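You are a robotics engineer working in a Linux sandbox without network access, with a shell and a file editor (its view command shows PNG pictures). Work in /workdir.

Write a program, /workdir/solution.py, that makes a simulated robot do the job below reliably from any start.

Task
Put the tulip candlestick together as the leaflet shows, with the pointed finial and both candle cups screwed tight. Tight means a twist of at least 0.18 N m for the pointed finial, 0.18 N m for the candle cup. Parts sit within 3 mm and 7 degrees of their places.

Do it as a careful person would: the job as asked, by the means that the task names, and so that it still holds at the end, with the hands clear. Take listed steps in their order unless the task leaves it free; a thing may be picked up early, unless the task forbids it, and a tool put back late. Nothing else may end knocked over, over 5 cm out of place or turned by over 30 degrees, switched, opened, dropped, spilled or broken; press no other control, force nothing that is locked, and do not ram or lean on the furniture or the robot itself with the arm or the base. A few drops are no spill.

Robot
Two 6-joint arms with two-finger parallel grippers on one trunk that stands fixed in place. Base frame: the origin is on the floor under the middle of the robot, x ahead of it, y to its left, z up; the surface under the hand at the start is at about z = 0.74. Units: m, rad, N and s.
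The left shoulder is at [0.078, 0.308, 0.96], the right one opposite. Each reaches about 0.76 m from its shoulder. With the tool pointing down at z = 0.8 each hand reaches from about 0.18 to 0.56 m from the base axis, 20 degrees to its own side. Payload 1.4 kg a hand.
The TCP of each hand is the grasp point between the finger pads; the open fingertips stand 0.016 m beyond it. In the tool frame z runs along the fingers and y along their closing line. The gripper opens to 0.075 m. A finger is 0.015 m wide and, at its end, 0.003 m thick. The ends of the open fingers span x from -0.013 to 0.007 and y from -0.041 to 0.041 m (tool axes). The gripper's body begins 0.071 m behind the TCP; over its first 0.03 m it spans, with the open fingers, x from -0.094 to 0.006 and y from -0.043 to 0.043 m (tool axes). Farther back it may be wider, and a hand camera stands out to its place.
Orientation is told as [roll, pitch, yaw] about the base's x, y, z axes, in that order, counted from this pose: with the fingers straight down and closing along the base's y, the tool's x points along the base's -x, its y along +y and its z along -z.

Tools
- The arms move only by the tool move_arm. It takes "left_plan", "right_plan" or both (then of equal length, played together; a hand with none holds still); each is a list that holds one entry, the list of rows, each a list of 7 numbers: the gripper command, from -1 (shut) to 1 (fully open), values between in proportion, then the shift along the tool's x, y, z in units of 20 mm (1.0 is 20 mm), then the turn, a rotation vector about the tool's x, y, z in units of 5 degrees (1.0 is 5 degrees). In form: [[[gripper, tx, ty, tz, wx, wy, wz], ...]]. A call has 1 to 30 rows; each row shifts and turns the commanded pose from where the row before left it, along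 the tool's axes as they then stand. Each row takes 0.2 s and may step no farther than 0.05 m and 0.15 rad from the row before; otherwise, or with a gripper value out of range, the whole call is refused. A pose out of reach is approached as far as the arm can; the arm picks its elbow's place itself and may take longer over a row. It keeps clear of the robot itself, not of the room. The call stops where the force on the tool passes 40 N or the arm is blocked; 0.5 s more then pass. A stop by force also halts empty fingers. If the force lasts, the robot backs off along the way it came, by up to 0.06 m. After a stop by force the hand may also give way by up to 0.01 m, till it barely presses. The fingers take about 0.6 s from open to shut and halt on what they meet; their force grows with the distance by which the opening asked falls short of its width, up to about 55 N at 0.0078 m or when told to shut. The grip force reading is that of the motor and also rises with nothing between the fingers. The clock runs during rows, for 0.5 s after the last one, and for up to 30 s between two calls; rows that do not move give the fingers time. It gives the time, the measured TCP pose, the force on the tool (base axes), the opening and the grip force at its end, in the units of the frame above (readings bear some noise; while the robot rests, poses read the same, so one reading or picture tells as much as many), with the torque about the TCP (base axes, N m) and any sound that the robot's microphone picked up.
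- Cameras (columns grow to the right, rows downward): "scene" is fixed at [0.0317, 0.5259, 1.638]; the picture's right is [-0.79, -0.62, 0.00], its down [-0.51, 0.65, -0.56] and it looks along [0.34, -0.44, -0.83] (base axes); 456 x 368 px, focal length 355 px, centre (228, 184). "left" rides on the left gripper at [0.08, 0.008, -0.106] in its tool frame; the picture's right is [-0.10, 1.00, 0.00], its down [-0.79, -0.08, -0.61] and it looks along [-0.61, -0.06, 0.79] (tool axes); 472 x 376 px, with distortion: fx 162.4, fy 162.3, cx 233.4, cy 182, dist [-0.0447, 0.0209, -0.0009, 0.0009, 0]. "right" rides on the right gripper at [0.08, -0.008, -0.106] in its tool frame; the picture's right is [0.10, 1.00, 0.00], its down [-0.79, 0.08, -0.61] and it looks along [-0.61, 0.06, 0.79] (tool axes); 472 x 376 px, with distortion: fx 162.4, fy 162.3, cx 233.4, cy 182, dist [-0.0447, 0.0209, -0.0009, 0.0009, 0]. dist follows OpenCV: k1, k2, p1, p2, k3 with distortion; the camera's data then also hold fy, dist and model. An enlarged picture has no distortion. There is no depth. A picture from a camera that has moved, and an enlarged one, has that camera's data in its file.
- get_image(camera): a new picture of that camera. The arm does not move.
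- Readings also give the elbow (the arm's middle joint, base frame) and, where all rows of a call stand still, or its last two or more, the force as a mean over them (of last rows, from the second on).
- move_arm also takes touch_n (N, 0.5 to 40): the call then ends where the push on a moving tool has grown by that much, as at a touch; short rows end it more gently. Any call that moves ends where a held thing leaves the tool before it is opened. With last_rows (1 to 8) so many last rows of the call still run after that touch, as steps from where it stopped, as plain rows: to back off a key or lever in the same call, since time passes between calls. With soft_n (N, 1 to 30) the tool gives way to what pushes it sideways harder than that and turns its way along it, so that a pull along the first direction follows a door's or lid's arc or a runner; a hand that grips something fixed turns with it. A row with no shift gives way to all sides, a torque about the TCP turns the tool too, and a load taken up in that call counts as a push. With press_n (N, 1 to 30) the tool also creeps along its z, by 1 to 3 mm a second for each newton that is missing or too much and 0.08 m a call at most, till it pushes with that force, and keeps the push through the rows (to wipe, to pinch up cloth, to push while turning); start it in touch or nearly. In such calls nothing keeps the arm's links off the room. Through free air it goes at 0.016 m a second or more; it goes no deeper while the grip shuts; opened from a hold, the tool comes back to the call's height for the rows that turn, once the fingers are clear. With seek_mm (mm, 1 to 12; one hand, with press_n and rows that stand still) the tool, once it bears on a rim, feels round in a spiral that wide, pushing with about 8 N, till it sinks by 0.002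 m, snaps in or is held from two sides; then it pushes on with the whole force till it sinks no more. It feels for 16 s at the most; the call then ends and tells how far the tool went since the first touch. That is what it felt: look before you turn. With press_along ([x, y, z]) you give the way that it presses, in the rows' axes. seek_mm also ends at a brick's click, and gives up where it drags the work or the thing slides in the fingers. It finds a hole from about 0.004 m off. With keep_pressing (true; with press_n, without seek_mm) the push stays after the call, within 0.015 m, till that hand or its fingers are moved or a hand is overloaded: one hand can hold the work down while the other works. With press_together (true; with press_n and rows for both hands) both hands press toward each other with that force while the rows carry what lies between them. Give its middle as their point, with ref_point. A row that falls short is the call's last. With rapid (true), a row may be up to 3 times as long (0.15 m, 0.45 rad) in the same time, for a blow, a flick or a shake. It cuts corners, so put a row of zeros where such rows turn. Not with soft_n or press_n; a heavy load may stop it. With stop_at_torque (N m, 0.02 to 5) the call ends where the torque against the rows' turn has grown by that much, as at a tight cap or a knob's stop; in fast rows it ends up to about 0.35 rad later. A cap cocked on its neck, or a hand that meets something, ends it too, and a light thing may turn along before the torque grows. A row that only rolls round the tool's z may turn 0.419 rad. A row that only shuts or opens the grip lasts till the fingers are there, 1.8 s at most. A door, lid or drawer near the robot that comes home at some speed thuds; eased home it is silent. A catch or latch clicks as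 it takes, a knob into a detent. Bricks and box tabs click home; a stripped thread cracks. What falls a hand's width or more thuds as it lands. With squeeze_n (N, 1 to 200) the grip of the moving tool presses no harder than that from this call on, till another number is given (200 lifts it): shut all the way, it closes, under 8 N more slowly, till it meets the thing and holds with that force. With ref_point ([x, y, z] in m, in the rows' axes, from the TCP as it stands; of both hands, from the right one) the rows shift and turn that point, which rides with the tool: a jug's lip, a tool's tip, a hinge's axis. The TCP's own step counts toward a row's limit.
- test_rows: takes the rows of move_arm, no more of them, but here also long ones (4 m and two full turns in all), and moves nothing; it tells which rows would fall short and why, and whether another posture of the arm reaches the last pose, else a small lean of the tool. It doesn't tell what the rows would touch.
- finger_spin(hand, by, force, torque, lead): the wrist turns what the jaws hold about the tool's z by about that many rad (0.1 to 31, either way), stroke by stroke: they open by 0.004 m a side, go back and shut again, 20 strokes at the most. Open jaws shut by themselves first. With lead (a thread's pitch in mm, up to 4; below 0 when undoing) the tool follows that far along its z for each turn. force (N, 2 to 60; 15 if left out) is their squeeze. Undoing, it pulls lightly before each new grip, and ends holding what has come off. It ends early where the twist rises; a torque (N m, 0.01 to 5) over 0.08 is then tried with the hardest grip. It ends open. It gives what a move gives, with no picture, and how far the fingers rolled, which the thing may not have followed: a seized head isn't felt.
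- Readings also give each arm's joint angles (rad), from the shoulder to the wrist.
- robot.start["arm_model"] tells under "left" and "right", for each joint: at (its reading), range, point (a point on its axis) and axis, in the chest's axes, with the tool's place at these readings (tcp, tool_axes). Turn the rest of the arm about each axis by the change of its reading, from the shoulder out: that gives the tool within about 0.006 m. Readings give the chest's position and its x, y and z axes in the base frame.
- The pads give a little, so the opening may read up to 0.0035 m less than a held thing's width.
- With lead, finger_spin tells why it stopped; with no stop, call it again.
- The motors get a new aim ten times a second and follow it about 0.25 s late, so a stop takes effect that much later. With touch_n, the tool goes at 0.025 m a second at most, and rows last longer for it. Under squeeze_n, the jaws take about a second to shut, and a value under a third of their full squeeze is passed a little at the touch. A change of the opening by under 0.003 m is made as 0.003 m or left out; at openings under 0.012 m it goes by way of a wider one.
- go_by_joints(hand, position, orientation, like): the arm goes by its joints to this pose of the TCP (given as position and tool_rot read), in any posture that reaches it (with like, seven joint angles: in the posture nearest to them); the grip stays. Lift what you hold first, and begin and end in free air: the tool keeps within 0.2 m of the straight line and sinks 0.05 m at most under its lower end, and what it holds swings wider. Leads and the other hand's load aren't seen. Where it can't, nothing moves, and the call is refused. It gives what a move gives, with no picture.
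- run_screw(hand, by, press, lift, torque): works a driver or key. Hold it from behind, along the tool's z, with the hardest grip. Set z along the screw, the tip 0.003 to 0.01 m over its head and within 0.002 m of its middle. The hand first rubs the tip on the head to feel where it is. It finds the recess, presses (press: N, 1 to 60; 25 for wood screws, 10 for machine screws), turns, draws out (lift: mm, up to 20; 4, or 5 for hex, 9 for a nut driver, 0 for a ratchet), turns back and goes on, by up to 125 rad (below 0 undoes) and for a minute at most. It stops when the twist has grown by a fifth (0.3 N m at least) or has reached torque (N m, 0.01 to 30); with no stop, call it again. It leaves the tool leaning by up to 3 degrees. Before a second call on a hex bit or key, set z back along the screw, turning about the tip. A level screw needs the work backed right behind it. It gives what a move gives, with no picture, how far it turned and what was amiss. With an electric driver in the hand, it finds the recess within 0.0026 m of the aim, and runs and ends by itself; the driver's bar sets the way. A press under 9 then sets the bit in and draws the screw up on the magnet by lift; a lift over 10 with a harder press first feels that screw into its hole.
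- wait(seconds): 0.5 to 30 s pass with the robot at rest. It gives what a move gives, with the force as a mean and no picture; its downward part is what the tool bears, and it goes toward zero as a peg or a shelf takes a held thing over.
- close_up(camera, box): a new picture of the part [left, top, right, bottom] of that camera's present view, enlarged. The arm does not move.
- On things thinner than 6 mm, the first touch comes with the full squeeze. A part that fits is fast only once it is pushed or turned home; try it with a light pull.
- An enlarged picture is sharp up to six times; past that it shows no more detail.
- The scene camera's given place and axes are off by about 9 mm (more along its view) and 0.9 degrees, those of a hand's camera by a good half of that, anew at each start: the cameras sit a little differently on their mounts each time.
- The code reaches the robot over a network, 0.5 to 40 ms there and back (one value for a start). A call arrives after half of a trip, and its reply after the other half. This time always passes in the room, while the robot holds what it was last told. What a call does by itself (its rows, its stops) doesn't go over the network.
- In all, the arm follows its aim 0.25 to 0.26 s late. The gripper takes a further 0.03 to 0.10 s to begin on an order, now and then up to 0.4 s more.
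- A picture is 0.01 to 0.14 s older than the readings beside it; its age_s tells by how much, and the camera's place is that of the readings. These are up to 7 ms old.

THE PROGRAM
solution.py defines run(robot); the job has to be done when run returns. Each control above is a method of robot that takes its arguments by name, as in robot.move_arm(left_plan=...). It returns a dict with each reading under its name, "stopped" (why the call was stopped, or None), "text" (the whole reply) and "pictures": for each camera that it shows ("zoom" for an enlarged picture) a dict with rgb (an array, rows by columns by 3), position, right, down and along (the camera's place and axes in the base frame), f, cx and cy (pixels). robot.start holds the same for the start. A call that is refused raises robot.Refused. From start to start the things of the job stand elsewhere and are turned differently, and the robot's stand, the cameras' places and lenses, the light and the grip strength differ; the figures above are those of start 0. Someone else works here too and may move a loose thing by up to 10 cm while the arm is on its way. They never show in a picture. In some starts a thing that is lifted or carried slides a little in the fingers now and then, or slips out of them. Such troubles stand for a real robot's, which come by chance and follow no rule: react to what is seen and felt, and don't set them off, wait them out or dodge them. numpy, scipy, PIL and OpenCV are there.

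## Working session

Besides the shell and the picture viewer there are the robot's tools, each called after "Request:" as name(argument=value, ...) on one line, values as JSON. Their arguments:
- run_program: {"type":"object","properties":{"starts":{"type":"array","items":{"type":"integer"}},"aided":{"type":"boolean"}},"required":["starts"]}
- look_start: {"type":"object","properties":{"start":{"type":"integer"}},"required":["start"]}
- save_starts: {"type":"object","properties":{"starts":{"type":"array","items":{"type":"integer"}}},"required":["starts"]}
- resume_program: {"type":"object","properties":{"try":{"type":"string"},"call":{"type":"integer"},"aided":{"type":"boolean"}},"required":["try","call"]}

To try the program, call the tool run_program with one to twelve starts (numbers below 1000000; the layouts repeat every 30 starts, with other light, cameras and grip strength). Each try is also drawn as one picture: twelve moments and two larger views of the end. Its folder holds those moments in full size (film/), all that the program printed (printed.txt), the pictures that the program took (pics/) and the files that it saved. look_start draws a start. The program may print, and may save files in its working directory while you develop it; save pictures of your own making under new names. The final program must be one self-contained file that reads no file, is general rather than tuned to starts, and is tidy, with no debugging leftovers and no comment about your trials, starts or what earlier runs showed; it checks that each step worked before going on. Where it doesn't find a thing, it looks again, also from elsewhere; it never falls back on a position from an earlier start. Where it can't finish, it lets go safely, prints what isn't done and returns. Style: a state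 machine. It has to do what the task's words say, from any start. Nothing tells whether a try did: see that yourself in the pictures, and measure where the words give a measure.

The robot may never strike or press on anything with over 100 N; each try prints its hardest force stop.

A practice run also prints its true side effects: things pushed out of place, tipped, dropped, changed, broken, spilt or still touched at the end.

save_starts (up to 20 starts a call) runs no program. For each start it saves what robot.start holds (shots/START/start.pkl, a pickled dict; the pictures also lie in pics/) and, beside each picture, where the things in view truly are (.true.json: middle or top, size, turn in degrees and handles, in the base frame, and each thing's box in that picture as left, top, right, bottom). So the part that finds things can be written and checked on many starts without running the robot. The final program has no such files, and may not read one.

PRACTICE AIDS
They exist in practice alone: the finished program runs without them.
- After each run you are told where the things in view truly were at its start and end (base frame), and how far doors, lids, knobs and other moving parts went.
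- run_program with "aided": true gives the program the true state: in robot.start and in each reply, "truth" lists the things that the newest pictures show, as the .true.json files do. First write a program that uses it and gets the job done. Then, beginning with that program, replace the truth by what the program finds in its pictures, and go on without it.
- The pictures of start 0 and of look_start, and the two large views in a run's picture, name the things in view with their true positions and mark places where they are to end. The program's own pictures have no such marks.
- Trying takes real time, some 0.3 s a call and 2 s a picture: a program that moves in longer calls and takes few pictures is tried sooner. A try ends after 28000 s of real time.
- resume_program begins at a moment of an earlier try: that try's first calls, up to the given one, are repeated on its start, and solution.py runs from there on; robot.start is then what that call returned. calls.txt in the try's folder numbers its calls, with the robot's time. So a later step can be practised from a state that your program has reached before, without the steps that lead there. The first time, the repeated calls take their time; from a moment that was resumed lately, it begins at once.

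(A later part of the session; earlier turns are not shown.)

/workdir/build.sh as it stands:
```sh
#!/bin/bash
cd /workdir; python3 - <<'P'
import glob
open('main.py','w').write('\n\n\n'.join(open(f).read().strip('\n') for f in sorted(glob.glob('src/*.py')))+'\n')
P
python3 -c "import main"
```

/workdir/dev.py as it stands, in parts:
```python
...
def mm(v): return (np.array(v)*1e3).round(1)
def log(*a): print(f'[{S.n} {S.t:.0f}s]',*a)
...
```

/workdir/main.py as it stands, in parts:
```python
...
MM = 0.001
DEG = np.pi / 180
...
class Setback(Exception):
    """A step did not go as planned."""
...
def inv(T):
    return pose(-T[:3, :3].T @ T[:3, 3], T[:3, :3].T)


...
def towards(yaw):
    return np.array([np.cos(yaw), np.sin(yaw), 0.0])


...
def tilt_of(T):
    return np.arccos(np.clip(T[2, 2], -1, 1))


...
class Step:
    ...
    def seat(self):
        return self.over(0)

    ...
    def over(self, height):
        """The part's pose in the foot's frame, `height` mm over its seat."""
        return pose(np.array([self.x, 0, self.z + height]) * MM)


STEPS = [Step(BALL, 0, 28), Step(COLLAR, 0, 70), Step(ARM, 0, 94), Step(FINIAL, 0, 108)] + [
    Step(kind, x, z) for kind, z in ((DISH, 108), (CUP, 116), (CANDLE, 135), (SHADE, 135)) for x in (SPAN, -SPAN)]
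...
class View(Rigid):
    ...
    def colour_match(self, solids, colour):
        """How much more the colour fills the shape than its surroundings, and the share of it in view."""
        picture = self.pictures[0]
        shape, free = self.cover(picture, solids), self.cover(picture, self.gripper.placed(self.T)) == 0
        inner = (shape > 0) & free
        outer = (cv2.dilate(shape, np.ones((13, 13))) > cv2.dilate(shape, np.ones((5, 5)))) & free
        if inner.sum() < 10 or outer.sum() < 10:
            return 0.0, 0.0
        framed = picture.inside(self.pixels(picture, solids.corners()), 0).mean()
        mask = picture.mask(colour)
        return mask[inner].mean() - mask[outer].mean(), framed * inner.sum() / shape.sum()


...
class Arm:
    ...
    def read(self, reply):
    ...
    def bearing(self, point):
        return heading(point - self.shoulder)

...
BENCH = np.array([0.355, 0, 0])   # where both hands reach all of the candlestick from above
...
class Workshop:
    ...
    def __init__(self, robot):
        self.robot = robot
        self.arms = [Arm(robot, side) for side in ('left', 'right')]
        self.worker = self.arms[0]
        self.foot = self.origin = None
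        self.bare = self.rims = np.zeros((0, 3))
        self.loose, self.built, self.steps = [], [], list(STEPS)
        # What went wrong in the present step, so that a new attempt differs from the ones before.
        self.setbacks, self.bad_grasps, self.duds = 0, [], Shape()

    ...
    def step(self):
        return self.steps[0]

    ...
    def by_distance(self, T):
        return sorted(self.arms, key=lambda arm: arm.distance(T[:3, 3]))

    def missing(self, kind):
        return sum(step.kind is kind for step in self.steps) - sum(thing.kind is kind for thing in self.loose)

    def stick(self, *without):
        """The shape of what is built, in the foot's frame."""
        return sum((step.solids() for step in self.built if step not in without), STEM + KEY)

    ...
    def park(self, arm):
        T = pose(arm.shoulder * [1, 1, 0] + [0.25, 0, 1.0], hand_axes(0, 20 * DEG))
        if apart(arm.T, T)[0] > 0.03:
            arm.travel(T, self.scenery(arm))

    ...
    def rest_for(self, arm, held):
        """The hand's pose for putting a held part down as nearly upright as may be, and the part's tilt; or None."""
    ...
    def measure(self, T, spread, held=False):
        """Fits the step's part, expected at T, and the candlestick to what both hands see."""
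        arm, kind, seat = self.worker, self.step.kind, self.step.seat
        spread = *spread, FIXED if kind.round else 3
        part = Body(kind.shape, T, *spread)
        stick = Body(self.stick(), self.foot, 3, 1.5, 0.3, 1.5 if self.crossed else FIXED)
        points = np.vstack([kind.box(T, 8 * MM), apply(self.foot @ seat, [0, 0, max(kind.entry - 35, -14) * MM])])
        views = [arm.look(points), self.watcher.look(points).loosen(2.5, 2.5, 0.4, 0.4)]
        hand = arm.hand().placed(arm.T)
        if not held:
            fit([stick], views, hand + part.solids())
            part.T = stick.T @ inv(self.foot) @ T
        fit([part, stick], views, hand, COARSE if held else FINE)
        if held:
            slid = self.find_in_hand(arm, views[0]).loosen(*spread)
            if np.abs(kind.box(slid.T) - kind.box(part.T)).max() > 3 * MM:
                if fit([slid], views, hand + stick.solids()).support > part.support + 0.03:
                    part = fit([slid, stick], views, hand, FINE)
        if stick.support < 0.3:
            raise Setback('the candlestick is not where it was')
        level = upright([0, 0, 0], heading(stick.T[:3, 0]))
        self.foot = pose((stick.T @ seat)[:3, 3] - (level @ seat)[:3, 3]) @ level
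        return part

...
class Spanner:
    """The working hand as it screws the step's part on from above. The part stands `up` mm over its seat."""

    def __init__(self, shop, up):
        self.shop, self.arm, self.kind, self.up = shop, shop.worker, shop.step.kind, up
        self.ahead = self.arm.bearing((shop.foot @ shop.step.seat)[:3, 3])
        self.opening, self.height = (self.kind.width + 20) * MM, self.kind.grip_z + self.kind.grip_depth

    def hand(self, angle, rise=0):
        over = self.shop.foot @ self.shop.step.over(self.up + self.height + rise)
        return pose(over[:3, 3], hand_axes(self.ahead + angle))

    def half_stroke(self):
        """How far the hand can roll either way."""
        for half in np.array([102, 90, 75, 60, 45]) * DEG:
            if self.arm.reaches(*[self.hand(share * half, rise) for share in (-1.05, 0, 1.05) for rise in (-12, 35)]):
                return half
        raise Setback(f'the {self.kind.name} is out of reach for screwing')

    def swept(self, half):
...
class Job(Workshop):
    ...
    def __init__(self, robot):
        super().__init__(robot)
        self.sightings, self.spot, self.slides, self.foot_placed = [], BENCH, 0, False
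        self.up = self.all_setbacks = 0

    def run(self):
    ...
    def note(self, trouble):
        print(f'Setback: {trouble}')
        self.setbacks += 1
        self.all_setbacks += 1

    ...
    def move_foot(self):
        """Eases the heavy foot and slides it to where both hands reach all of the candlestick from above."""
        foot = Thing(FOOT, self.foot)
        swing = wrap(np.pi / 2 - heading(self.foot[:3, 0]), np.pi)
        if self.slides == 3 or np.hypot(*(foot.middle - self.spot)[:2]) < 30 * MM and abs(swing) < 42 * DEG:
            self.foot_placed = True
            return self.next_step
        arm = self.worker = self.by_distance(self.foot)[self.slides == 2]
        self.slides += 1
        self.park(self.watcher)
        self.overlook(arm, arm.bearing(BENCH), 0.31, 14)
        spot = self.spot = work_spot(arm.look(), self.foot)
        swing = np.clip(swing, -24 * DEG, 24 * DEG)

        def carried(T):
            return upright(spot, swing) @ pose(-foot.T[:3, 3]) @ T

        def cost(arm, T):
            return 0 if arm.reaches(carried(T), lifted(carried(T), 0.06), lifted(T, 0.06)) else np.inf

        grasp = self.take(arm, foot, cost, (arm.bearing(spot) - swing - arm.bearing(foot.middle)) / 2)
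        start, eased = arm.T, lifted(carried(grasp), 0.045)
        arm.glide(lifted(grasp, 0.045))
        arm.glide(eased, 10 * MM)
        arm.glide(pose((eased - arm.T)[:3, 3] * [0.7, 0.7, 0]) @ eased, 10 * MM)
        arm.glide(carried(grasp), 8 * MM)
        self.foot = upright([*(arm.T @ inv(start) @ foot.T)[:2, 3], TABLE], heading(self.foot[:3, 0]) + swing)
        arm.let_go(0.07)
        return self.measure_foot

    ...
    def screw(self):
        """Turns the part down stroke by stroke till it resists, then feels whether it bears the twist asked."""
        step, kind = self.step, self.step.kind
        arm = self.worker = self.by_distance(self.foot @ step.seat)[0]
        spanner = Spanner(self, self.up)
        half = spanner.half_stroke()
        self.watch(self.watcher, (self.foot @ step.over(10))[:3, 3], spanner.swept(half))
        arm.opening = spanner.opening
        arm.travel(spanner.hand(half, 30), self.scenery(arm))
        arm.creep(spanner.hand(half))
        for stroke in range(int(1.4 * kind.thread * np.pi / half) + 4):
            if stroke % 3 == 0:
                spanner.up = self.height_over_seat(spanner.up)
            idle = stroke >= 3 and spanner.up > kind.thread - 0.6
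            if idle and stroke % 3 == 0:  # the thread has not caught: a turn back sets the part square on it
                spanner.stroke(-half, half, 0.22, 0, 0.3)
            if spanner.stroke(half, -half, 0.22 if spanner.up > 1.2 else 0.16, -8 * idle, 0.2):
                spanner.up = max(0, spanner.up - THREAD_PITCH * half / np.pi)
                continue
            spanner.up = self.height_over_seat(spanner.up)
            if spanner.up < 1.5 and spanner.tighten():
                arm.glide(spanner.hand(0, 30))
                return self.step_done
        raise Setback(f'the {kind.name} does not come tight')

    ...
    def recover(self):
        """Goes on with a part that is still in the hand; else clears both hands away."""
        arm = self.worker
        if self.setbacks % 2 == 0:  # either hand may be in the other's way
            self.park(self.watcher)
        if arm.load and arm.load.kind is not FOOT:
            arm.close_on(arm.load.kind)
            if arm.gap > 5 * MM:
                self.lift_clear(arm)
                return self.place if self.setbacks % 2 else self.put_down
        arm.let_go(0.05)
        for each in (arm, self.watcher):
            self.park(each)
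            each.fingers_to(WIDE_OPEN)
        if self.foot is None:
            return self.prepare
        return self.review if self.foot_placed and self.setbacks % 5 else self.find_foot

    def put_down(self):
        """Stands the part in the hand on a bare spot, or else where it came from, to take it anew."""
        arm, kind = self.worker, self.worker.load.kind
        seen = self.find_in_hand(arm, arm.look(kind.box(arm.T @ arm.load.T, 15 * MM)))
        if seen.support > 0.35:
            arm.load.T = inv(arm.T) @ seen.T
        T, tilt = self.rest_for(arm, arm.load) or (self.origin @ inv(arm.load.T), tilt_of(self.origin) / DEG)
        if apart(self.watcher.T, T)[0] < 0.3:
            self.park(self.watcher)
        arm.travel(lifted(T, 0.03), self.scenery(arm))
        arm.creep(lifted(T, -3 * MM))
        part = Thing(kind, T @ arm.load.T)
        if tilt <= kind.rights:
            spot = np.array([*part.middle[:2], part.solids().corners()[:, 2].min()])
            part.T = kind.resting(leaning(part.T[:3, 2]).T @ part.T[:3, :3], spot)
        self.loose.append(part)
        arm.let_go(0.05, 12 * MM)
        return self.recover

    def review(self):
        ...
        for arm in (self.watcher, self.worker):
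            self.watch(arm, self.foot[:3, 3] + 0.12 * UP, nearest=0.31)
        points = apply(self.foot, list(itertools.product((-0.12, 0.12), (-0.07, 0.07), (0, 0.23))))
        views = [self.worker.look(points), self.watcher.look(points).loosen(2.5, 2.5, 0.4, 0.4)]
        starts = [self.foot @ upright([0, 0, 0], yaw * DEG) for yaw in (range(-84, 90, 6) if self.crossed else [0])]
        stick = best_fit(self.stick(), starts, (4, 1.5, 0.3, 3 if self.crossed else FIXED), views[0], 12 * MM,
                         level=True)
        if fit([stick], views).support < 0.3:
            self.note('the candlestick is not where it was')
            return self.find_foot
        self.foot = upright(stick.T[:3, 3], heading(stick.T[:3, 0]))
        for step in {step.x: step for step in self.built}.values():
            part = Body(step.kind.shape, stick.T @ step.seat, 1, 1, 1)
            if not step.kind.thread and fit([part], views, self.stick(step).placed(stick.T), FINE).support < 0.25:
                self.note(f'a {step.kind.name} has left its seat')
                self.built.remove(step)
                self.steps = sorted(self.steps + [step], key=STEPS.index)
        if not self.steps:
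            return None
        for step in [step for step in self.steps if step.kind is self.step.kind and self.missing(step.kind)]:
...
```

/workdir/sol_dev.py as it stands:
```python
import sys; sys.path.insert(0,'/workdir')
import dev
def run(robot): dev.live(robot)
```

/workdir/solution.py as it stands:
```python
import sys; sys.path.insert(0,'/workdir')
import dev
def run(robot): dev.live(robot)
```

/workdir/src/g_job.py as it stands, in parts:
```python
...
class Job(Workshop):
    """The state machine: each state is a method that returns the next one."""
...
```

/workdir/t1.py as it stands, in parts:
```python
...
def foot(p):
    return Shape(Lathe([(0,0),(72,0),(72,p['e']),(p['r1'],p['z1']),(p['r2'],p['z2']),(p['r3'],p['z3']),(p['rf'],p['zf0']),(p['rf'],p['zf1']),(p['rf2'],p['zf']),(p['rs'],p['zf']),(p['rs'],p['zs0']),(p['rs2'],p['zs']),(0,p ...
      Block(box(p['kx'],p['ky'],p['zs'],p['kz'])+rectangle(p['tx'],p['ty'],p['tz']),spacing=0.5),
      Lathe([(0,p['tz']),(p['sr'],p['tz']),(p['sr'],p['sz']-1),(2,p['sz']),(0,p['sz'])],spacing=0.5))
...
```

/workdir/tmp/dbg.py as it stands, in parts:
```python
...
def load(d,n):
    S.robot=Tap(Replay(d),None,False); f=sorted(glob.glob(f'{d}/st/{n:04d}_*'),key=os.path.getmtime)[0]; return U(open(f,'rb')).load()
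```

```bash
cd /workdir; python3 - <<'E'
import re
def sub(f,a,b):
    s=open(f).read(); assert s.count(a)==1,(f,a,s.count(a)); open(f,'w').write(s.replace(a,b))
F,G='src/f_shop.py','src/g_job.py'
sub(F,"""        self.foot = self.origin = None
""","""        self.foot = self.origin = None
        self.foot_placed = False   # whether the foot is known to stand at its work spot
""")
sub(F,"""        if stick.support < 0.3:
            raise Setback('the candlestick is not where it was')
        level""","""        if stick.support < 0.3:
            self.foot_placed = bool(self.built)
            raise Setback('the candlestick is not where it was')
        level""")
sub(F,'''    """The working hand as it screws the step's part on from above. The part stands `up` mm over its seat."""

    def __init__(self, shop, up):
        self.shop, self.arm, self.kind, self.up = shop, shop.worker, shop.step.kind, up
        self.ahead = self.arm.bearing((shop.foot @ shop.step.seat)[:3, 3])
''','''    """The nearer hand as it screws a step's part on from above. The part stands `up` mm over its seat."""

    def __init__(self, shop, step, up):
        self.shop, self.step, self.kind, self.up = shop, step, step.kind, up
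        self.arm = shop.by_distance(shop.foot @ step.seat)[0]
        self.ahead = self.arm.bearing((shop.foot @ step.seat)[:3, 3])
''')
sub(F,"self.shop.foot @ self.shop.step.over(self.up","self.shop.foot @ self.step.over(self.up")
sub(F,'''        """How far the hand can roll either way."""''','''        """How far the hand can roll either way; 0 if the part is out of its reach."""''')
sub(F,"""        raise Setback(f'the {self.kind.name} is out of reach for screwing')
""","""        return 0
""")
sub(G,"""        self.sightings, self.spot, self.slides, self.foot_placed = [], BENCH, 0, False
        self.up = self.all_setbacks = 0
""","""        self.sightings, self.spot = [], BENCH
        self.slides = self.up = self.all_setbacks = 0
""")
sub(G,"""        if self.slides == 3 or np.hypot(*(foot.middle - self.spot)[:2]) < 30 * MM and abs(swing) < 42 * DEG:
            self.foot_placed = True
""","""        there = np.hypot(*(foot.middle - self.spot)[:2]) < 30 * MM and abs(swing) < 42 * DEG
        handy = all(Spanner(self, step, 12).half_stroke() for step in STEPS if step.kind.thread)
        if there and handy or self.slides == 3:
            self.foot_placed, self.slides = True, 0
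""")
sub(G,"""        arm = self.worker = self.by_distance(self.foot @ step.seat)[0]
        spanner = Spanner(self, self.up)
        half = spanner.half_stroke()
""","""        spanner = Spanner(self, step, self.up)
        arm = self.worker = spanner.arm
        half = spanner.half_stroke()
        if not half:
            raise Setback(f'the {kind.name} is out of reach for screwing')
""")
sub(G,"return self.place if self.setbacks % 2 else self.put_down","return self.place if self.setbacks % 2 and self.foot_placed else self.put_down")
sub(G,"""        T, tilt = self.rest_for(arm, arm.load) or (self.origin @ inv(arm.load.T), tilt_of(self.origin) / DEG)
""","""        rest = self.rest_for(arm, arm.load) if self.foot_placed else None
        T, tilt = rest or (self.origin @ inv(arm.load.T), tilt_of(self.origin) / DEG)
""")
sub(G,'''"""Stands the part in the hand on a bare spot, or else where it came from, to take it anew."""''','''"""Stands the part in the hand on a spot known to be bare, or else where it came from, to take it anew."""''')
sub(G,"""            self.note('the candlestick is not where it was')
            return self.find_foot
""","""            self.note('the candlestick is not where it was')
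            self.foot_placed = bool(self.built)
            return self.find_foot
""")
E
./build.sh; awk 'length>120' src/*.py; cat drops2.py; grep -n "foot_placed" main.py
```

```text
# dev only: opens the fingers during a lift or a carry, in randomly chosen steps
PLAN={}; RNG=[]
_oldfollow=Arm.follow
def follow(a,path,*x,**k):
    j=S.job; names=[sys._getframe(i).f_code.co_name for i in (1,2,3,4)]
    if not RNG:
        RNG.append(np.random.default_rng(int(abs(a.robot.start['left_position'][0])*1e4)+CONF.get('seed',0)))
        for key in RNG[0].choice(CONF.get('keys',range(12)),CONF['count'],replace=False): PLAN[int(key)]=('lift' if RNG[0].random()<CONF.get('lift',0.35) else 'carry',RNG[0].uniform(*CONF.get('when',(0.1,0.95))))
        log('PLAN',PLAN)
    key=len(j.built); where='lift' if 'lift_clear' in names and 'fetch' in names else 'carry' if names[:2]==['travel','place'] else None
    if a.load and key in PLAN and PLAN[key][0]==where and len(path)>3:
        share=PLAN.pop(key)[1]; n=min(int(len(path)*share),24) if where=='carry' else max(0,len(path)-2-int(share*2))
        real=a.robot.r
        class Opener:
            Refused=real.Refused
            def move_arm(s,**kw):
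                for row in kw[a.side+'_plan'][0][n:]: row[0]=1.0
                return real.move_arm(**kw)
        a.robot.r=Opener()
        try: _oldfollow(a,path[:n+4])
        finally: a.robot.r=real
        log('DROPPED',j.step.kind.name,where,'at',mm(a.true(path[n])[:3,3]))
        raise Setback('injected drop '+j.step.kind.name)
    return _oldfollow(a,path,*x,**k)
Arm.follow=follow
1210:        self.foot_placed = False   # whether the foot is known to stand at its work spot
1534:            self.foot_placed = bool(self.built)
1720:        return self.review if self.foot_placed else self.find_parts
1739:            self.foot_placed, self.slides = True, 0
1888:                return self.place if self.setbacks % 2 and self.foot_placed else self.put_down
1895:        return self.review if self.foot_placed and self.setbacks % 5 else self.find_foot
1903:        rest = self.rest_for(arm, arm.load) if self.foot_placed else None
1928:            self.foot_placed = bool(self.built)
```

```bash
cd /workdir; python3 - <<'E'
def sub(f,a,b):
    s=open(f).read(); assert s.count(a)==1,(f,a,s.count(a)); open(f,'w').write(s.replace(a,b))
sub('src/g_job.py',"""            self.foot_placed, self.slides = True, 0
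            return self.next_step
""","""            self.foot_placed, self.slides = True, 0
            return self.review if self.missing(self.step.kind) else self.next_step
""")
E
./build.sh; cat > shove.py <<'E'
# dev only: slides the foot off its spot and lets the job believe that it is still there
DONE=[]; _mf=Job.move_foot
def move_foot(j):
    r=_mf(j)
    if j.foot_placed and not DONE:
        DONE.append(1); old,spot,ws=j.foot.copy(),j.spot,M.work_spot
        rng=np.random.default_rng(int(abs(j.robot.start['left_position'][0])*1e4))
        off=rng.uniform(0.04,0.11)*towards(rng.uniform(-80,80)*DEG)*[1,0.7,0]
        M.work_spot=lambda *a: old[:3,3]+off
        j.spot=np.array([9.,9,0]); _mf(j); M.work_spot=ws
        for a in (j.worker,j.watcher): j.park(a)
        log('SHOVED',mm(off),mm(j.foot[:3,3]))
        j.foot,j.spot,j.slides,j.foot_placed=old,spot,0,True
    return r
Job.move_foot=move_foot
E
echo '{"patience":12,"real":6000,"until":2,"script":"shove.py"}' > conf.json; cp sol_dev.py solution.py
```

```text
(no output)
```

Request:
run_program(starts=[82,83,84,85,86,87,88,89], aided=true)

```text
start 82: the program ran to its end; ended at 541 s after 622 calls; force stops 0; side effects: none; picture: runs/045_start82/film.png
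truly, at the start (base frame, m): candlestick foot middle [0.537, 0.059, 0.8], turned -113.0 degrees; red glass ball middle [0.291, 0.43, 0.767], turned -81.0 degrees; brass collar middle [0.303, 0.352, 0.758], turned -81.0 degrees; candlestick arm middle [0.432, 0.273, 0.764], turned 9.0 degrees; drip dish middle [0.479, 0.459, 0.754], turned -81.0 degrees; short candle middle [0.384, -0.222, 0.778], turned -86.0 degrees; tulip shade middle [0.489, -0.214, 0.792], turned -86.0 degrees; drip dish middle [0.521, 0.381, 0.754], turned -81.0 degrees; short candle middle [0.393, -0.333, 0.778], turned -86.0 degrees; tulip shade middle [0.498, -0.325, 0.792], turned -86.0 degrees; pointed finial middle [0.387, 0.365, 0.768], turned -81.0 degrees; candle cup middle [0.294, -0.229, 0.766], turned -86.0 degrees; candle cup middle [0.303, -0.34, 0.766], turned -86.0 degrees; right candlestick tray middle [0.408, -0.276, 0.747], turned -86.0 degrees; left candlestick tray middle [0.418, 0.36, 0.747], turned -81.0 degrees; yellow t-shirt middle [0.451, -0.559, 0.773], its own corners (two of the hem, then the upper outer ends) [[0.387, -0.554, 0.741], [0.425, -0.564, 0.741], [0.476, -0.652, 0.741], [0.401, -0.48, 0.741]], the middle of its top edge [0.548, -0.575, 0.741], 22% lying open
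truly, at the end (base frame, m): candlestick foot middle [0.343, 0.01, 0.8], turned -98.0 degrees; red glass ball middle [0.343, 0.009, 0.789], turned -159.0 degrees; brass collar middle [0.343, 0.01, 0.822], turned -143.0 degrees; candlestick arm middle [0.432, 0.273, 0.764], turned 9.0 degrees; drip dish middle [0.479, 0.459, 0.754], turned -81.0 degrees; short candle middle [0.384, -0.222, 0.778], turned -86.0 degrees; tulip shade middle [0.489, -0.214, 0.792], turned -86.0 degrees; drip dish middle [0.521, 0.381, 0.754], turned -81.0 degrees; short candle middle [0.393, -0.333, 0.778], turned -86.0 degrees; tulip shade middle [0.498, -0.325, 0.792], turned -86.0 degrees; pointed finial middle [0.387, 0.365, 0.768], turned -81.0 degrees; candle cup middle [0.294, -0.229, 0.766], turned -86.0 degrees; candle cup middle [0.303, -0.34, 0.766], turned -86.0 degrees; right candlestick tray middle [0.408, -0.276, 0.747], turned -86.0 degrees; left candlestick tray middle [0.418, 0.36, 0.747], turned -81.0 degrees; yellow t-shirt middle [0.451, -0.559, 0.773], its own corners (two of the hem, then the upper outer ends) [[0.387, -0.554, 0.741], [0.425, -0.564, 0.741], [0.476, -0.652, 0.741], [0.401, -0.48, 0.741]], the middle of its top edge [0.548, -0.575, 0.741], 22% lying open
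Setback: the candlestick is not where it was
Not done: arm, finial, drip dish, drip dish, candle cup, candle cup, c
[622 541s] END real 979

start 83: the program ran to its end; ended at 514 s after 601 calls; force stops 0; side effects: none; picture: runs/045_start83/film.png
truly, at the start (base frame, m): candlestick foot middle [0.548, 0.064, 0.8], turned -85.0 degrees; red glass ball middle [0.348, 0.479, 0.767], turned -89.0 degrees; brass collar middle [0.35, 0.4, 0.758], turned -89.0 degrees; candlestick arm middle [0.467, 0.305, 0.764], turned 1.0 degrees; drip dish middle [0.538, 0.483, 0.754], turned -89.0 degrees; short candle middle [0.445, -0.214, 0.778], turned -84.0 degrees; tulip shade middle [0.549, -0.203, 0.792], turned -84.0 degrees; drip dish middle [0.57, 0.4, 0.754], turned -89.0 degrees; short candle middle [0.456, -0.325, 0.778], turned -84.0 degrees; tulip shade middle [0.561, -0.314, 0.792], turned -84.0 degrees; pointed finial middle [0.435, 0.402, 0.768], turned -89.0 degrees; candle cup middle [0.355, -0.223, 0.766], turned -84.0 degrees; candle cup middle [0.367, -0.334, 0.766], turned -84.0 degrees; left candlestick tray middle [0.465, 0.393, 0.747], turned -89.0 degrees; yellow t-shirt middle [0.501, -0.559, 0.773], its own corners (two of the hem, then the upper outer ends) [[0.437, -0.554, 0.741], [0.475, -0.564, 0.741], [0.526, -0.652, 0.741], [0.451, -0.48, 0.741]], the middle of its top edge [0.598, -0.575, 0.741], 22% lying open; right candlestick tray middle [0.47, -0.267, 0.747], turned -84.0 degrees
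truly, at the end (base frame, m): candlestick foot middle [0.349, 0.01, 0.8], turned -96.0 degrees; red glass ball middle [0.349, 0.009, 0.789], turned -169.0 degrees; brass collar middle [0.349, 0.009, 0.822], turned -154.0 degrees; candlestick arm middle [0.467, 0.305, 0.764], turned 1.0 degrees; drip dish middle [0.538, 0.483, 0.754], turned -89.0 degrees; short candle middle [0.445, -0.214, 0.778], turned -84.0 degrees; tulip shade middle [0.549, -0.203, 0.792], turned -84.0 degrees; drip dish middle [0.57, 0.4, 0.754], turned -89.0 degrees; short candle middle [0.456, -0.325, 0.778], turned -84.0 degrees; tulip shade middle [0.561, -0.314, 0.792], turned -84.0 degrees; pointed finial middle [0.435, 0.402, 0.768], turned -89.0 degrees; candle cup middle [0.355, -0.223, 0.766], turned -84.0 degrees; candle cup middle [0.367, -0.334, 0.766], turned -84.0 degrees; right candlestick tray middle [0.47, -0.267, 0.747], turned -84.0 degrees; left candlestick tray middle [0.465, 0.393, 0.747], turned -89.0 degrees; yellow t-shirt middle [0.501, -0.559, 0.773], its own corners (two of the hem, then the upper outer ends) [[0.437, -0.554, 0.741], [0.475, -0.564, 0.741], [0.526, -0.652, 0.741], [0.451, -0.48, 0.741]], the middle of its top edge [0.598, -0.575, 0.741], 22% lying open
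Setback: the candlestick is not where it was
Not done: arm, finial, drip dish, drip dish, candle cup, candle cup, c
[601 514s] END real 941

start 84: the program ran to its end; ended at 592 s after 703 calls; force stops 0; side effects: none; picture: runs/045_start84/film.png
truly, at the start (base frame, m): candlestick foot middle [0.53, 0.02, 0.8], turned -122.0 degrees; red glass ball middle [0.324, 0.421, 0.767], turned -92.0 degrees; brass collar middle [0.321, 0.342, 0.758], turned -92.0 degrees; candlestick arm middle [0.432, 0.24, 0.764], turned -2.0 degrees; drip dish middle [0.514, 0.413, 0.754], turned -92.0 degrees; short candle middle [0.408, -0.26, 0.778], turned -92.0 degrees; tulip shade middle [0.513, -0.264, 0.792], turned -92.0 degrees; drip dish middle [0.541, 0.328, 0.754], turned -92.0 degrees; short candle middle [0.404, -0.372, 0.778], turned -92.0 degrees; tulip shade middle [0.509, -0.375, 0.792], turned -92.0 degrees; pointed finial middle [0.406, 0.338, 0.768], turned -92.0 degrees; candle cup middle [0.318, -0.257, 0.766], turned -92.0 degrees; candle cup middle [0.314, -0.368, 0.766], turned -92.0 degrees; left candlestick tray middle [0.436, 0.328, 0.747], turned -92.0 degrees; yellow t-shirt middle [0.451, -0.609, 0.773], its own corners (two of the hem, then the upper outer ends) [[0.387, -0.604, 0.741], [0.425, -0.614, 0.741], [0.476, -0.702, 0.741], [0.401, -0.53, 0.741]], the middle of its top edge [0.548, -0.625, 0.741], 22% lying open; right candlestick tray middle [0.426, -0.316, 0.747], turned -92.0 degrees
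truly, at the end (base frame, m): candlestick foot middle [0.358, 0.012, 0.8], turned -99.0 degrees; red glass ball middle [0.358, 0.013, 0.789], turned -165.0 degrees; brass collar middle [0.358, 0.012, 0.822], turned -152.0 degrees; candlestick arm middle [0.432, 0.24, 0.764], turned -2.0 degrees; drip dish middle [0.514, 0.413, 0.754], turned -92.0 degrees; short candle middle [0.408, -0.26, 0.778], turned -92.0 degrees; tulip shade middle [0.513, -0.264, 0.792], turned -92.0 degrees; drip dish middle [0.541, 0.328, 0.754], turned -92.0 degrees; short candle middle [0.404, -0.372, 0.778], turned -92.0 degrees; tulip shade middle [0.509, -0.375, 0.792], turned -92.0 degrees; pointed finial middle [0.406, 0.338, 0.768], turned -92.0 degrees; candle cup middle [0.318, -0.257, 0.766], turned -92.0 degrees; candle cup middle [0.314, -0.368, 0.766], turned -92.0 degrees; right candlestick tray middle [0.426, -0.316, 0.747], turned -92.0 degrees; left candlestick tray middle [0.436, 0.328, 0.747], turned -92.0 degrees; yellow t-shirt middle [0.451, -0.609, 0.773], its own corners (two of the hem, then the upper outer ends) [[0.387, -0.604, 0.741], [0.425, -0.614, 0.741], [0.476, -0.702, 0.741], [0.401, -0.53, 0.741]], the middle of its top edge [0.548, -0.625, 0.741], 22% lying open
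Setback: the candlestick is not where it was
Setback: the left arm was stopped: stopped in row 1 (left hand): the h
Not done: arm, finial, drip dish, drip dish, candle cup, candle cup, c
[703 592s] END real 1003

start 85: the program ran to its end; ended at 507 s after 591 calls; force stops 0; side effects: none; picture: runs/045_start85/film.png
truly, at the start (base frame, m): candlestick foot middle [0.556, 0.083, 0.8], turned -94.0 degrees; red glass ball middle [0.36, 0.476, 0.767], turned -84.0 degrees; brass collar middle [0.369, 0.398, 0.758], turned -84.0 degrees; candlestick arm middle [0.494, 0.313, 0.764], turned 6.0 degrees; drip dish middle [0.549, 0.497, 0.754], turned -84.0 degrees; short candle middle [0.431, -0.225, 0.778], turned -90.0 degrees; tulip shade middle [0.536, -0.225, 0.792], turned -90.0 degrees; drip dish middle [0.588, 0.418, 0.754], turned -84.0 degrees; short candle middle [0.431, -0.337, 0.778], turned -90.0 degrees; tulip shade middle [0.536, -0.336, 0.792], turned -90.0 degrees; pointed finial middle [0.453, 0.407, 0.768], turned -84.0 degrees; candle cup middle [0.341, -0.225, 0.766], turned -90.0 degrees; candle cup middle [0.341, -0.337, 0.766], turned -90.0 degrees; left candlestick tray middle [0.484, 0.401, 0.747], turned -84.0 degrees; right candlestick tray middle [0.451, -0.281, 0.747], turned -90.0 degrees
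truly, at the end (base frame, m): candlestick foot middle [0.345, 0.021, 0.8], turned -96.0 degrees; red glass ball middle [0.346, 0.021, 0.789], turned -157.0 degrees; brass collar middle [0.346, 0.022, 0.822], turned -150.0 degrees; candlestick arm middle [0.494, 0.313, 0.764], turned 6.0 degrees; drip dish middle [0.549, 0.497, 0.754], turned -84.0 degrees; short candle middle [0.431, -0.225, 0.778], turned -90.0 degrees; tulip shade middle [0.536, -0.225, 0.792], turned -90.0 degrees; drip dish middle [0.588, 0.418, 0.754], turned -84.0 degrees; short candle middle [0.431, -0.337, 0.778], turned -90.0 degrees; tulip shade middle [0.536, -0.336, 0.792], turned -90.0 degrees; pointed finial middle [0.453, 0.407, 0.768], turned -84.0 degrees; candle cup middle [0.341, -0.225, 0.766], turned -90.0 degrees; candle cup middle [0.341, -0.337, 0.766], turned -90.0 degrees; right candlestick tray middle [0.451, -0.281, 0.747], turned -90.0 degrees; left candlestick tray middle [0.484, 0.401, 0.747], turned -84.0 degrees; yellow t-shirt middle [0.501, -0.559, 0.773], its own corners (two of the hem, then the upper outer ends) [[0.437, -0.554, 0.741], [0.475, -0.564, 0.741], [0.526, -0.652, 0.741], [0.451, -0.48, 0.741]], the middle of its top edge [0.598, -0.575, 0.741], 22% lying open
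Setback: the candlestick is not where it was
Not done: arm, finial, drip dish, drip dish, candle cup, candle cup, c
[591 507s] END real 893

start 86: the program ran to its end; ended at 490 s after 583 calls; force stops 0; side effects: none; picture: runs/045_start86/film.png
truly, at the start (base frame, m): candlestick foot middle [0.595, 0.036, 0.8], turned -110.0 degrees; red glass ball middle [0.36, 0.421, 0.767], turned -97.0 degrees; brass collar middle [0.35, 0.343, 0.758], turned -97.0 degrees; candlestick arm middle [0.452, 0.232, 0.764], turned -7.0 degrees; drip dish middle [0.548, 0.398, 0.754], turned -97.0 degrees; short candle middle [0.427, -0.253, 0.778], turned -92.0 degrees; tulip shade middle [0.532, -0.256, 0.792], turned -92.0 degrees; drip dish middle [0.568, 0.311, 0.754], turned -97.0 degrees; short candle middle [0.424, -0.365, 0.778], turned -92.0 degrees; tulip shade middle [0.529, -0.368, 0.792], turned -92.0 degrees; pointed finial middle [0.434, 0.332, 0.768], turned -97.0 degrees; candle cup middle [0.337, -0.251, 0.766], turned -92.0 degrees; candle cup middle [0.334, -0.362, 0.766], turned -92.0 degrees; right candlestick tray middle [0.445, -0.309, 0.747], turned -92.0 degrees; left candlestick tray middle [0.463, 0.32, 0.747], turned -97.0 degrees
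truly, at the end (base frame, m): candlestick foot middle [0.335, 0.014, 0.8], turned -81.0 degrees; red glass ball middle [0.335, 0.014, 0.789], turned -164.0 degrees; brass collar middle [0.335, 0.014, 0.822], turned -153.0 degrees; candlestick arm middle [0.452, 0.232, 0.764], turned -7.0 degrees; drip dish middle [0.548, 0.398, 0.754], turned -97.0 degrees; short candle middle [0.427, -0.253, 0.778], turned -92.0 degrees; tulip shade middle [0.532, -0.256, 0.792], turned -92.0 degrees; drip dish middle [0.568, 0.311, 0.754], turned -97.0 degrees; short candle middle [0.424, -0.365, 0.778], turned -92.0 degrees; tulip shade middle [0.529, -0.368, 0.792], turned -92.0 degrees; pointed finial middle [0.435, 0.332, 0.768], turned -97.0 degrees; candle cup middle [0.337, -0.251, 0.766], turned -92.0 degrees; candle cup middle [0.334, -0.362, 0.766], turned -92.0 degrees; right candlestick tray middle [0.445, -0.309, 0.747], turned -92.0 degrees; left candlestick tray middle [0.463, 0.32, 0.747], turned -97.0 degrees; yellow t-shirt middle [0.501, -0.609, 0.773], its own corners (two of the hem, then the upper outer ends) [[0.437, -0.604, 0.741], [0.475, -0.614, 0.741], [0.526, -0.702, 0.741], [0.451, -0.53, 0.741]], the middle of its top edge [0.598, -0.625, 0.741], 22% lying open
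Setback: the candlestick is not where it was
Not done: arm, finial, drip dish, drip dish, candle cup, candle cup, c
[583 490s] END real 921

start 87: the program ran to its end; ended at 532 s after 647 calls; force stops 0; side effects: none; picture: runs/045_start87/film.png
truly, at the start (base frame, m): candlestick foot middle [0.574, 0.077, 0.8], turned -77.0 degrees; red glass ball middle [0.398, 0.455, 0.767], turned -99.0 degrees; brass collar middle [0.385, 0.377, 0.758], turned -99.0 degrees; candlestick arm middle [0.484, 0.262, 0.764], turned -9.0 degrees; drip dish middle [0.585, 0.425, 0.754], turned -99.0 degrees; short candle middle [0.447, -0.204, 0.778], turned -97.0 degrees; tulip shade middle [0.551, -0.217, 0.792], turned -97.0 degrees; drip dish middle [0.602, 0.338, 0.754], turned -99.0 degrees; short candle middle [0.433, -0.315, 0.778], turned -97.0 degrees; tulip shade middle [0.537, -0.328, 0.792], turned -97.0 degrees; pointed finial middle [0.469, 0.363, 0.768], turned -99.0 degrees; candle cup middle [0.358, -0.192, 0.766], turned -97.0 degrees; candle cup middle [0.344, -0.303, 0.766], turned -97.0 degrees; right candlestick tray middle [0.46, -0.262, 0.747], turned -97.0 degrees; left candlestick tray middle [0.497, 0.35, 0.747], turned -99.0 degrees; yellow t-shirt middle [0.501, -0.559, 0.773], its own corners (two of the hem, then the upper outer ends) [[0.437, -0.554, 0.741], [0.475, -0.564, 0.741], [0.526, -0.652, 0.741], [0.451, -0.48, 0.741]], the middle of its top edge [0.598, -0.575, 0.741], 22% lying open
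truly, at the end (base frame, m): candlestick foot middle [0.353, 0.007, 0.8], turned -97.0 degrees; red glass ball middle [0.354, 0.007, 0.789], turned -170.0 degrees; brass collar middle [0.353, 0.007, 0.822], turned -153.0 degrees; candlestick arm middle [0.484, 0.262, 0.764], turned -9.0 degrees; drip dish middle [0.585, 0.425, 0.754], turned -99.0 degrees; short candle middle [0.447, -0.204, 0.778], turned -97.0 degrees; tulip shade middle [0.551, -0.217, 0.792], turned -97.0 degrees; drip dish middle [0.602, 0.338, 0.754], turned -99.0 degrees; short candle middle [0.433, -0.315, 0.778], turned -97.0 degrees; tulip shade middle [0.537, -0.328, 0.792], turned -97.0 degrees; pointed finial middle [0.469, 0.363, 0.768], turned -99.0 degrees; candle cup middle [0.358, -0.192, 0.766], turned -97.0 degrees; candle cup middle [0.344, -0.303, 0.766], turned -97.0 degrees; right candlestick tray middle [0.46, -0.262, 0.747], turned -97.0 degrees; left candlestick tray middle [0.497, 0.35, 0.747], turned -99.0 degrees; yellow t-shirt middle [0.501, -0.559, 0.773], its own corners (two of the hem, then the upper outer ends) [[0.437, -0.554, 0.741], [0.475, -0.564, 0.741], [0.526, -0.652, 0.741], [0.451, -0.48, 0.741]], the middle of its top edge [0.598, -0.575, 0.741], 22% lying open
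Setback: the candlestick is not where it was
Not done: arm, finial, drip dish, drip dish, candle cup, candle cup, c
[647 532s] END real 929

start 88: the program ran to its end; ended at 311 s after 361 calls; force stops 0; side effects: none; picture: runs/045_start88/film.png
truly, at the start (base frame, m): candlestick foot middle [0.51, 0.044, 0.8], turned -69.0 degrees; red glass ball middle [0.298, 0.457, 0.767], turned -86.0 degrees; brass collar middle [0.304, 0.379, 0.758], turned -86.0 degrees; candlestick arm middle [0.425, 0.289, 0.764], turned 4.0 degrees; drip dish middle [0.488, 0.471, 0.754], turned -86.0 degrees; short candle middle [0.418, -0.217, 0.778], turned -92.0 degrees; tulip shade middle [0.523, -0.221, 0.792], turned -92.0 degrees; drip dish middle [0.523, 0.39, 0.754], turned -86.0 degrees; short candle middle [0.414, -0.329, 0.778], turned -92.0 degrees; tulip shade middle [0.519, -0.333, 0.792], turned -92.0 degrees; pointed finial middle [0.388, 0.385, 0.768], turned -86.0 degrees; candle cup middle [0.328, -0.214, 0.766], turned -92.0 degrees; candle cup middle [0.324, -0.325, 0.766], turned -92.0 degrees; right candlestick tray middle [0.436, -0.274, 0.747], turned -92.0 degrees; left candlestick tray middle [0.419, 0.377, 0.747], turned -86.0 degrees; yellow t-shirt middle [0.451, -0.559, 0.773], its own corners (two of the hem, then the upper outer ends) [[0.387, -0.554, 0.741], [0.425, -0.564, 0.741], [0.476, -0.652, 0.741], [0.401, -0.48, 0.741]], the middle of its top edge [0.548, -0.575, 0.741], 22% lying open
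truly, at the end (base frame, m): candlestick foot middle [0.35, 0.016, 0.8], turned -81.0 degrees; red glass ball middle [0.35, 0.015, 0.789], turned -164.0 degrees; brass collar middle [0.35, 0.015, 0.822], turned -151.0 degrees; candlestick arm middle [0.425, 0.289, 0.764], turned 4.0 degrees; drip dish middle [0.488, 0.471, 0.754], turned -86.0 degrees; short candle middle [0.418, -0.217, 0.778], turned -92.0 degrees; tulip shade middle [0.523, -0.221, 0.792], turned -92.0 degrees; drip dish middle [0.523, 0.39, 0.754], turned -86.0 degrees; short candle middle [0.414, -0.329, 0.778], turned -92.0 degrees; tulip shade middle [0.519, -0.333, 0.792], turned -92.0 degrees; pointed finial middle [0.388, 0.385, 0.768], turned -86.0 degrees; candle cup middle [0.328, -0.214, 0.766], turned -92.0 degrees; candle cup middle [0.324, -0.325, 0.766], turned -92.0 degrees; right candlestick tray middle [0.436, -0.274, 0.747], turned -92.0 degrees; left candlestick tray middle [0.419, 0.377, 0.747], turned -86.0 degrees; yellow t-shirt middle [0.451, -0.559, 0.773], its own corners (two of the hem, then the upper outer ends) [[0.387, -0.554, 0.741], [0.425, -0.564, 0.741], [0.476, -0.652, 0.741], [0.401, -0.48, 0.741]], the middle of its top edge [0.548, -0.575, 0.741], 22% lying open
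Not done: arm, finial, drip dish, drip dish, candle cup, candle cup, c
[361 311s] END real 620

start 89: the program ran to its end; ended at 298 s after 344 calls; force stops 0; side effects: none; picture: runs/045_start89/film.png
truly, at the start (base frame, m): candlestick foot middle [0.509, 0.058, 0.8], turned -126.0 degrees; red glass ball middle [0.323, 0.479, 0.767], turned -99.0 degrees; brass collar middle [0.311, 0.401, 0.758], turned -99.0 degrees; candlestick arm middle [0.41, 0.287, 0.764], turned -9.0 degrees; drip dish middle [0.511, 0.45, 0.754], turned -99.0 degrees; short candle middle [0.401, -0.223, 0.778], turned -94.0 degrees; tulip shade middle [0.506, -0.231, 0.792], turned -94.0 degrees; drip dish middle [0.528, 0.363, 0.754], turned -99.0 degrees; short candle middle [0.393, -0.334, 0.778], turned -94.0 degrees; tulip shade middle [0.497, -0.342, 0.792], turned -94.0 degrees; pointed finial middle [0.395, 0.388, 0.768], turned -99.0 degrees; candle cup middle [0.311, -0.216, 0.766], turned -94.0 degrees; candle cup middle [0.303, -0.327, 0.766], turned -94.0 degrees; left candlestick tray middle [0.423, 0.374, 0.747], turned -99.0 degrees; yellow t-shirt middle [0.451, -0.559, 0.773], its own corners (two of the hem, then the upper outer ends) [[0.387, -0.554, 0.741], [0.425, -0.564, 0.741], [0.476, -0.652, 0.741], [0.401, -0.48, 0.741]], the middle of its top edge [0.548, -0.575, 0.741], 22% lying open; right candlestick tray middle [0.417, -0.28, 0.747], turned -94.0 degrees
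truly, at the end (base frame, m): candlestick foot middle [0.337, 0.006, 0.8], turned -98.0 degrees; red glass ball middle [0.338, 0.006, 0.789], turned -178.0 degrees; brass collar middle [0.338, 0.006, 0.822], turned -167.0 degrees; candlestick arm middle [0.41, 0.287, 0.764], turned -9.0 degrees; drip dish middle [0.511, 0.45, 0.754], turned -99.0 degrees; short candle middle [0.401, -0.223, 0.778], turned -94.0 degrees; tulip shade middle [0.506, -0.231, 0.792], turned -94.0 degrees; drip dish middle [0.528, 0.363, 0.754], turned -99.0 degrees; short candle middle [0.393, -0.334, 0.778], turned -94.0 degrees; tulip shade middle [0.497, -0.342, 0.792], turned -94.0 degrees; pointed finial middle [0.395, 0.388, 0.768], turned -99.0 degrees; candle cup middle [0.311, -0.216, 0.766], turned -94.0 degrees; candle cup middle [0.303, -0.327, 0.766], turned -94.0 degrees; right candlestick tray middle [0.417, -0.28, 0.747], turned -94.0 degrees; left candlestick tray middle [0.423, 0.374, 0.747], turned -99.0 degrees; yellow t-shirt middle [0.451, -0.559, 0.773], its own corners (two of the hem, then the upper outer ends) [[0.387, -0.554, 0.741], [0.425, -0.564, 0.741], [0.476, -0.652, 0.741], [0.401, -0.48, 0.741]], the middle of its top edge [0.548, -0.575, 0.741], 22% lying open
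Not done: arm, finial, drip dish, drip dish, candle cup, candle cup, c
[344 298s] END real 562
```

```bash
cd /workdir; for s in 82 83 84 85 86 87 88 89; do echo "--- $s"; grep "SHOVED\|SETBACK\|== move_foot\|foot \[.*yaw-\?[0-9.]*$\|== search\|== put_down" runs/045_start$s/log.txt | grep -v exam | cut -c1-130; done
```

```text
--- 82
[62 48s] foot [532.7  66.8 740. ] err[-4.3  7.8  0.3] yaw1.1
[94 62s] == move_foot ball real 143
[171 138s] foot [356.   18.8 740. ] err[-4.   5.8  0.3] yaw1.0
[211 158s] == move_foot ball real 361
[211 158s] == move_foot ball real 361
[242 195s] SHOVED [69.2 -1.4  0. ] [399.2  30.5 740. ]
[269 226s] SETBACK the candlestick is not where it was [('ball', [358, 17, 902], 1)]
[271 231s] == put_down ball real 485
[351 311s] foot [402.9  25.7 740. ] err[-5.1  5.7  0.3] yaw0.4
[392 332s] == move_foot ball real 646
[462 398s] foot [337.8  15.1 740. ] err[-5.2  5.1  0.3] yaw0.9
[501 418s] == move_foot ball real 810
--- 83
[63 48s] foot [545.1  69.5 740. ] err[-2.9  5.5  0.3] yaw0.6
[103 69s] == move_foot ball real 157
[173 138s] foot [350.   21.9 740. ] err[-3.   2.9  0.3] yaw0.2
[203 151s] == move_foot ball real 342
[203 151s] == move_foot ball real 342
[231 184s] SHOVED [85.8 47.7  0. ] [411.6  80.  740. ]
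[261 218s] SETBACK the candlestick is not where it was [('ball', [353, 20, 903], 0)]
[263 223s] == put_down ball real 465
[343 299s] foot [416.8  76.4 740. ] err[-3.2  4.4  0.3] yaw0.5
[381 320s] == move_foot ball real 626
[449 383s] foot [345.4  13.  740. ] err[-3.6  3.   0.3] yaw0.1
[479 397s] == move_foot ball real 765
--- 84
[71 57s] foot [517.5  19.2 740. ] err[-12.5  -0.8   0.3] yaw-1.7
[100 70s] == move_foot ball real 146
[169 137s] foot [346.9  16.2 740. ] err[-15.1  -1.8   0.3] yaw-1.2
[208 158s] == move_foot ball real 339
[208 158s] == move_foot ball real 339
[237 192s] SHOVED [45.6 32.8  0. ] [375.4  60.1 740. ]
[266 222s] SETBACK the candlestick is not where it was [('ball', [360, 20, 902], 1)]
[268 227s] == put_down ball real 452
[348 301s] foot [378.3  53.7 740. ] err[-14.7  -2.3   0.3] yaw-0.9
[377 315s] == move_foot ball real 594
[401 340s] SETBACK the left arm was stopped: stopped in row 1 (left hand): the held thing left the tool; the commanded pose is now
[455 387s] foot [336.7  45.4 740. ] err[-15.3  -1.6   0.3] yaw-1.2
[484 401s] == move_foot ball real 735
[554 467s] foot [342.1   9.4 740. ] err[-15.9  -2.6   0.3] yaw-1.5
[583 482s] == move_foot ball real 858
--- 85
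[63 50s] foot [556.9  83.6 740. ] err[0.9 0.6 0.3] yaw-0.0
[93 64s] == move_foot ball real 137
[165 135s] foot [354.3  22.  740. ] err[2.3 1.  0.3] yaw0.0
[195 148s] == move_foot ball real 321
[195 148s] == move_foot ball real 321
[223 182s] SHOVED [94.  23.4  0. ] [430.3  56.1 740. ]
[249 212s] SETBACK the candlestick is not where it was [('ball', [353, 22, 903], 1)]
[251 216s] == put_down ball real 435
[331 292s] foot [435.4  52.5 740. ] err[2.4 1.5 0.3] yaw-0.2
[369 313s] == move_foot ball real 592
[443 382s] foot [347.4  22.5 740. ] err[2.4 1.5 0.3] yaw0.3
[473 395s] == move_foot ball real 725
--- 86
[64 50s] foot [605.1  38.9 740. ] err[10.1  2.9  0.3] yaw0.9
[94 64s] == move_foot ball real 144
[167 136s] foot [351.9  22.5 740. ] err[8.9 2.5 0.3] yaw0.8
[198 150s] == move_foot ball real 342
[198 150s] == move_foot ball real 342
[226 183s] SHOVED [40.2 31.2  0. ] [372.1  66.  740. ]
[252 210s] SETBACK the candlestick is not where it was [('ball', [343, 22, 901], 0)]
[254 215s] == put_down ball real 457
[334 289s] foot [377.   63.9 740. ] err[9.  1.9 0.3] yaw0.0
[364 303s] == move_foot ball real 609
[435 369s] foot [343.9  15.9 740. ] err[8.9 1.9 0.3] yaw0.3
[465 383s] == move_foot ball real 745
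--- 87
[63 48s] foot [569.5  75.9 740. ] err[-4.5 -1.1  0.3] yaw-0.9
[109 75s] == move_foot ball real 156
[180 145s] foot [345.4  17.5 740. ] err[-5.6 -0.5  0.3] yaw-1.1
[230 173s] == move_foot ball real 367
[230 173s] == move_foot ball real 367
[259 205s] SHOVED [27.5 50.6  0. ] [352.8  81.7 740. ]
[284 232s] SETBACK the candlestick is not where it was [('ball', [350, 18, 902], 0)]
[286 237s] == put_down ball real 468
[361 308s] foot [357.1  77.  740. ] err[-4.9  0.   0.3] yaw-1.0
[417 338s] == move_foot ball real 622
[485 399s] foot [348.   7. 740.] err[-5.  -0.   0.3] yaw-0.9
[528 424s] == move_foot ball real 782
--- 88
[67 53s] foot [506.6  43.9 740. ] err[-3.4 -0.1  0.3] yaw-1.9
[103 73s] == move_foot ball real 157
[172 142s] foot [342.1  18.1 740. ] err[-6.9  0.1  0.3] yaw-3.0
[209 162s] == move_foot ball real 360
[209 162s] == move_foot ball real 360
[238 196s] SHOVED [ 19.9 -24.7   0. ] [337.4  22.8 740. ]
--- 89
[67 53s] foot [511.   55.7 740. ] err[ 2.  -2.3  0.3] yaw-1.8
[96 67s] == move_foot ball real 143
[166 138s] foot [333.9  12.1 740. ] err[-0.1 -1.9  0.3] yaw-2.1
[195 152s] == move_foot ball real 327
[195 152s] == move_foot ball real 327
[225 187s] SHOVED [ 19.9 -24.7   0. ] [331.4   9.6 740. ]
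```

```bash
cd /workdir; ./build.sh; cp main.py solution.py; cp main.py tmp/solution_v6.py; echo '{"patience":12,"real":9000}' > conf.json
```

```text
(no output)
```

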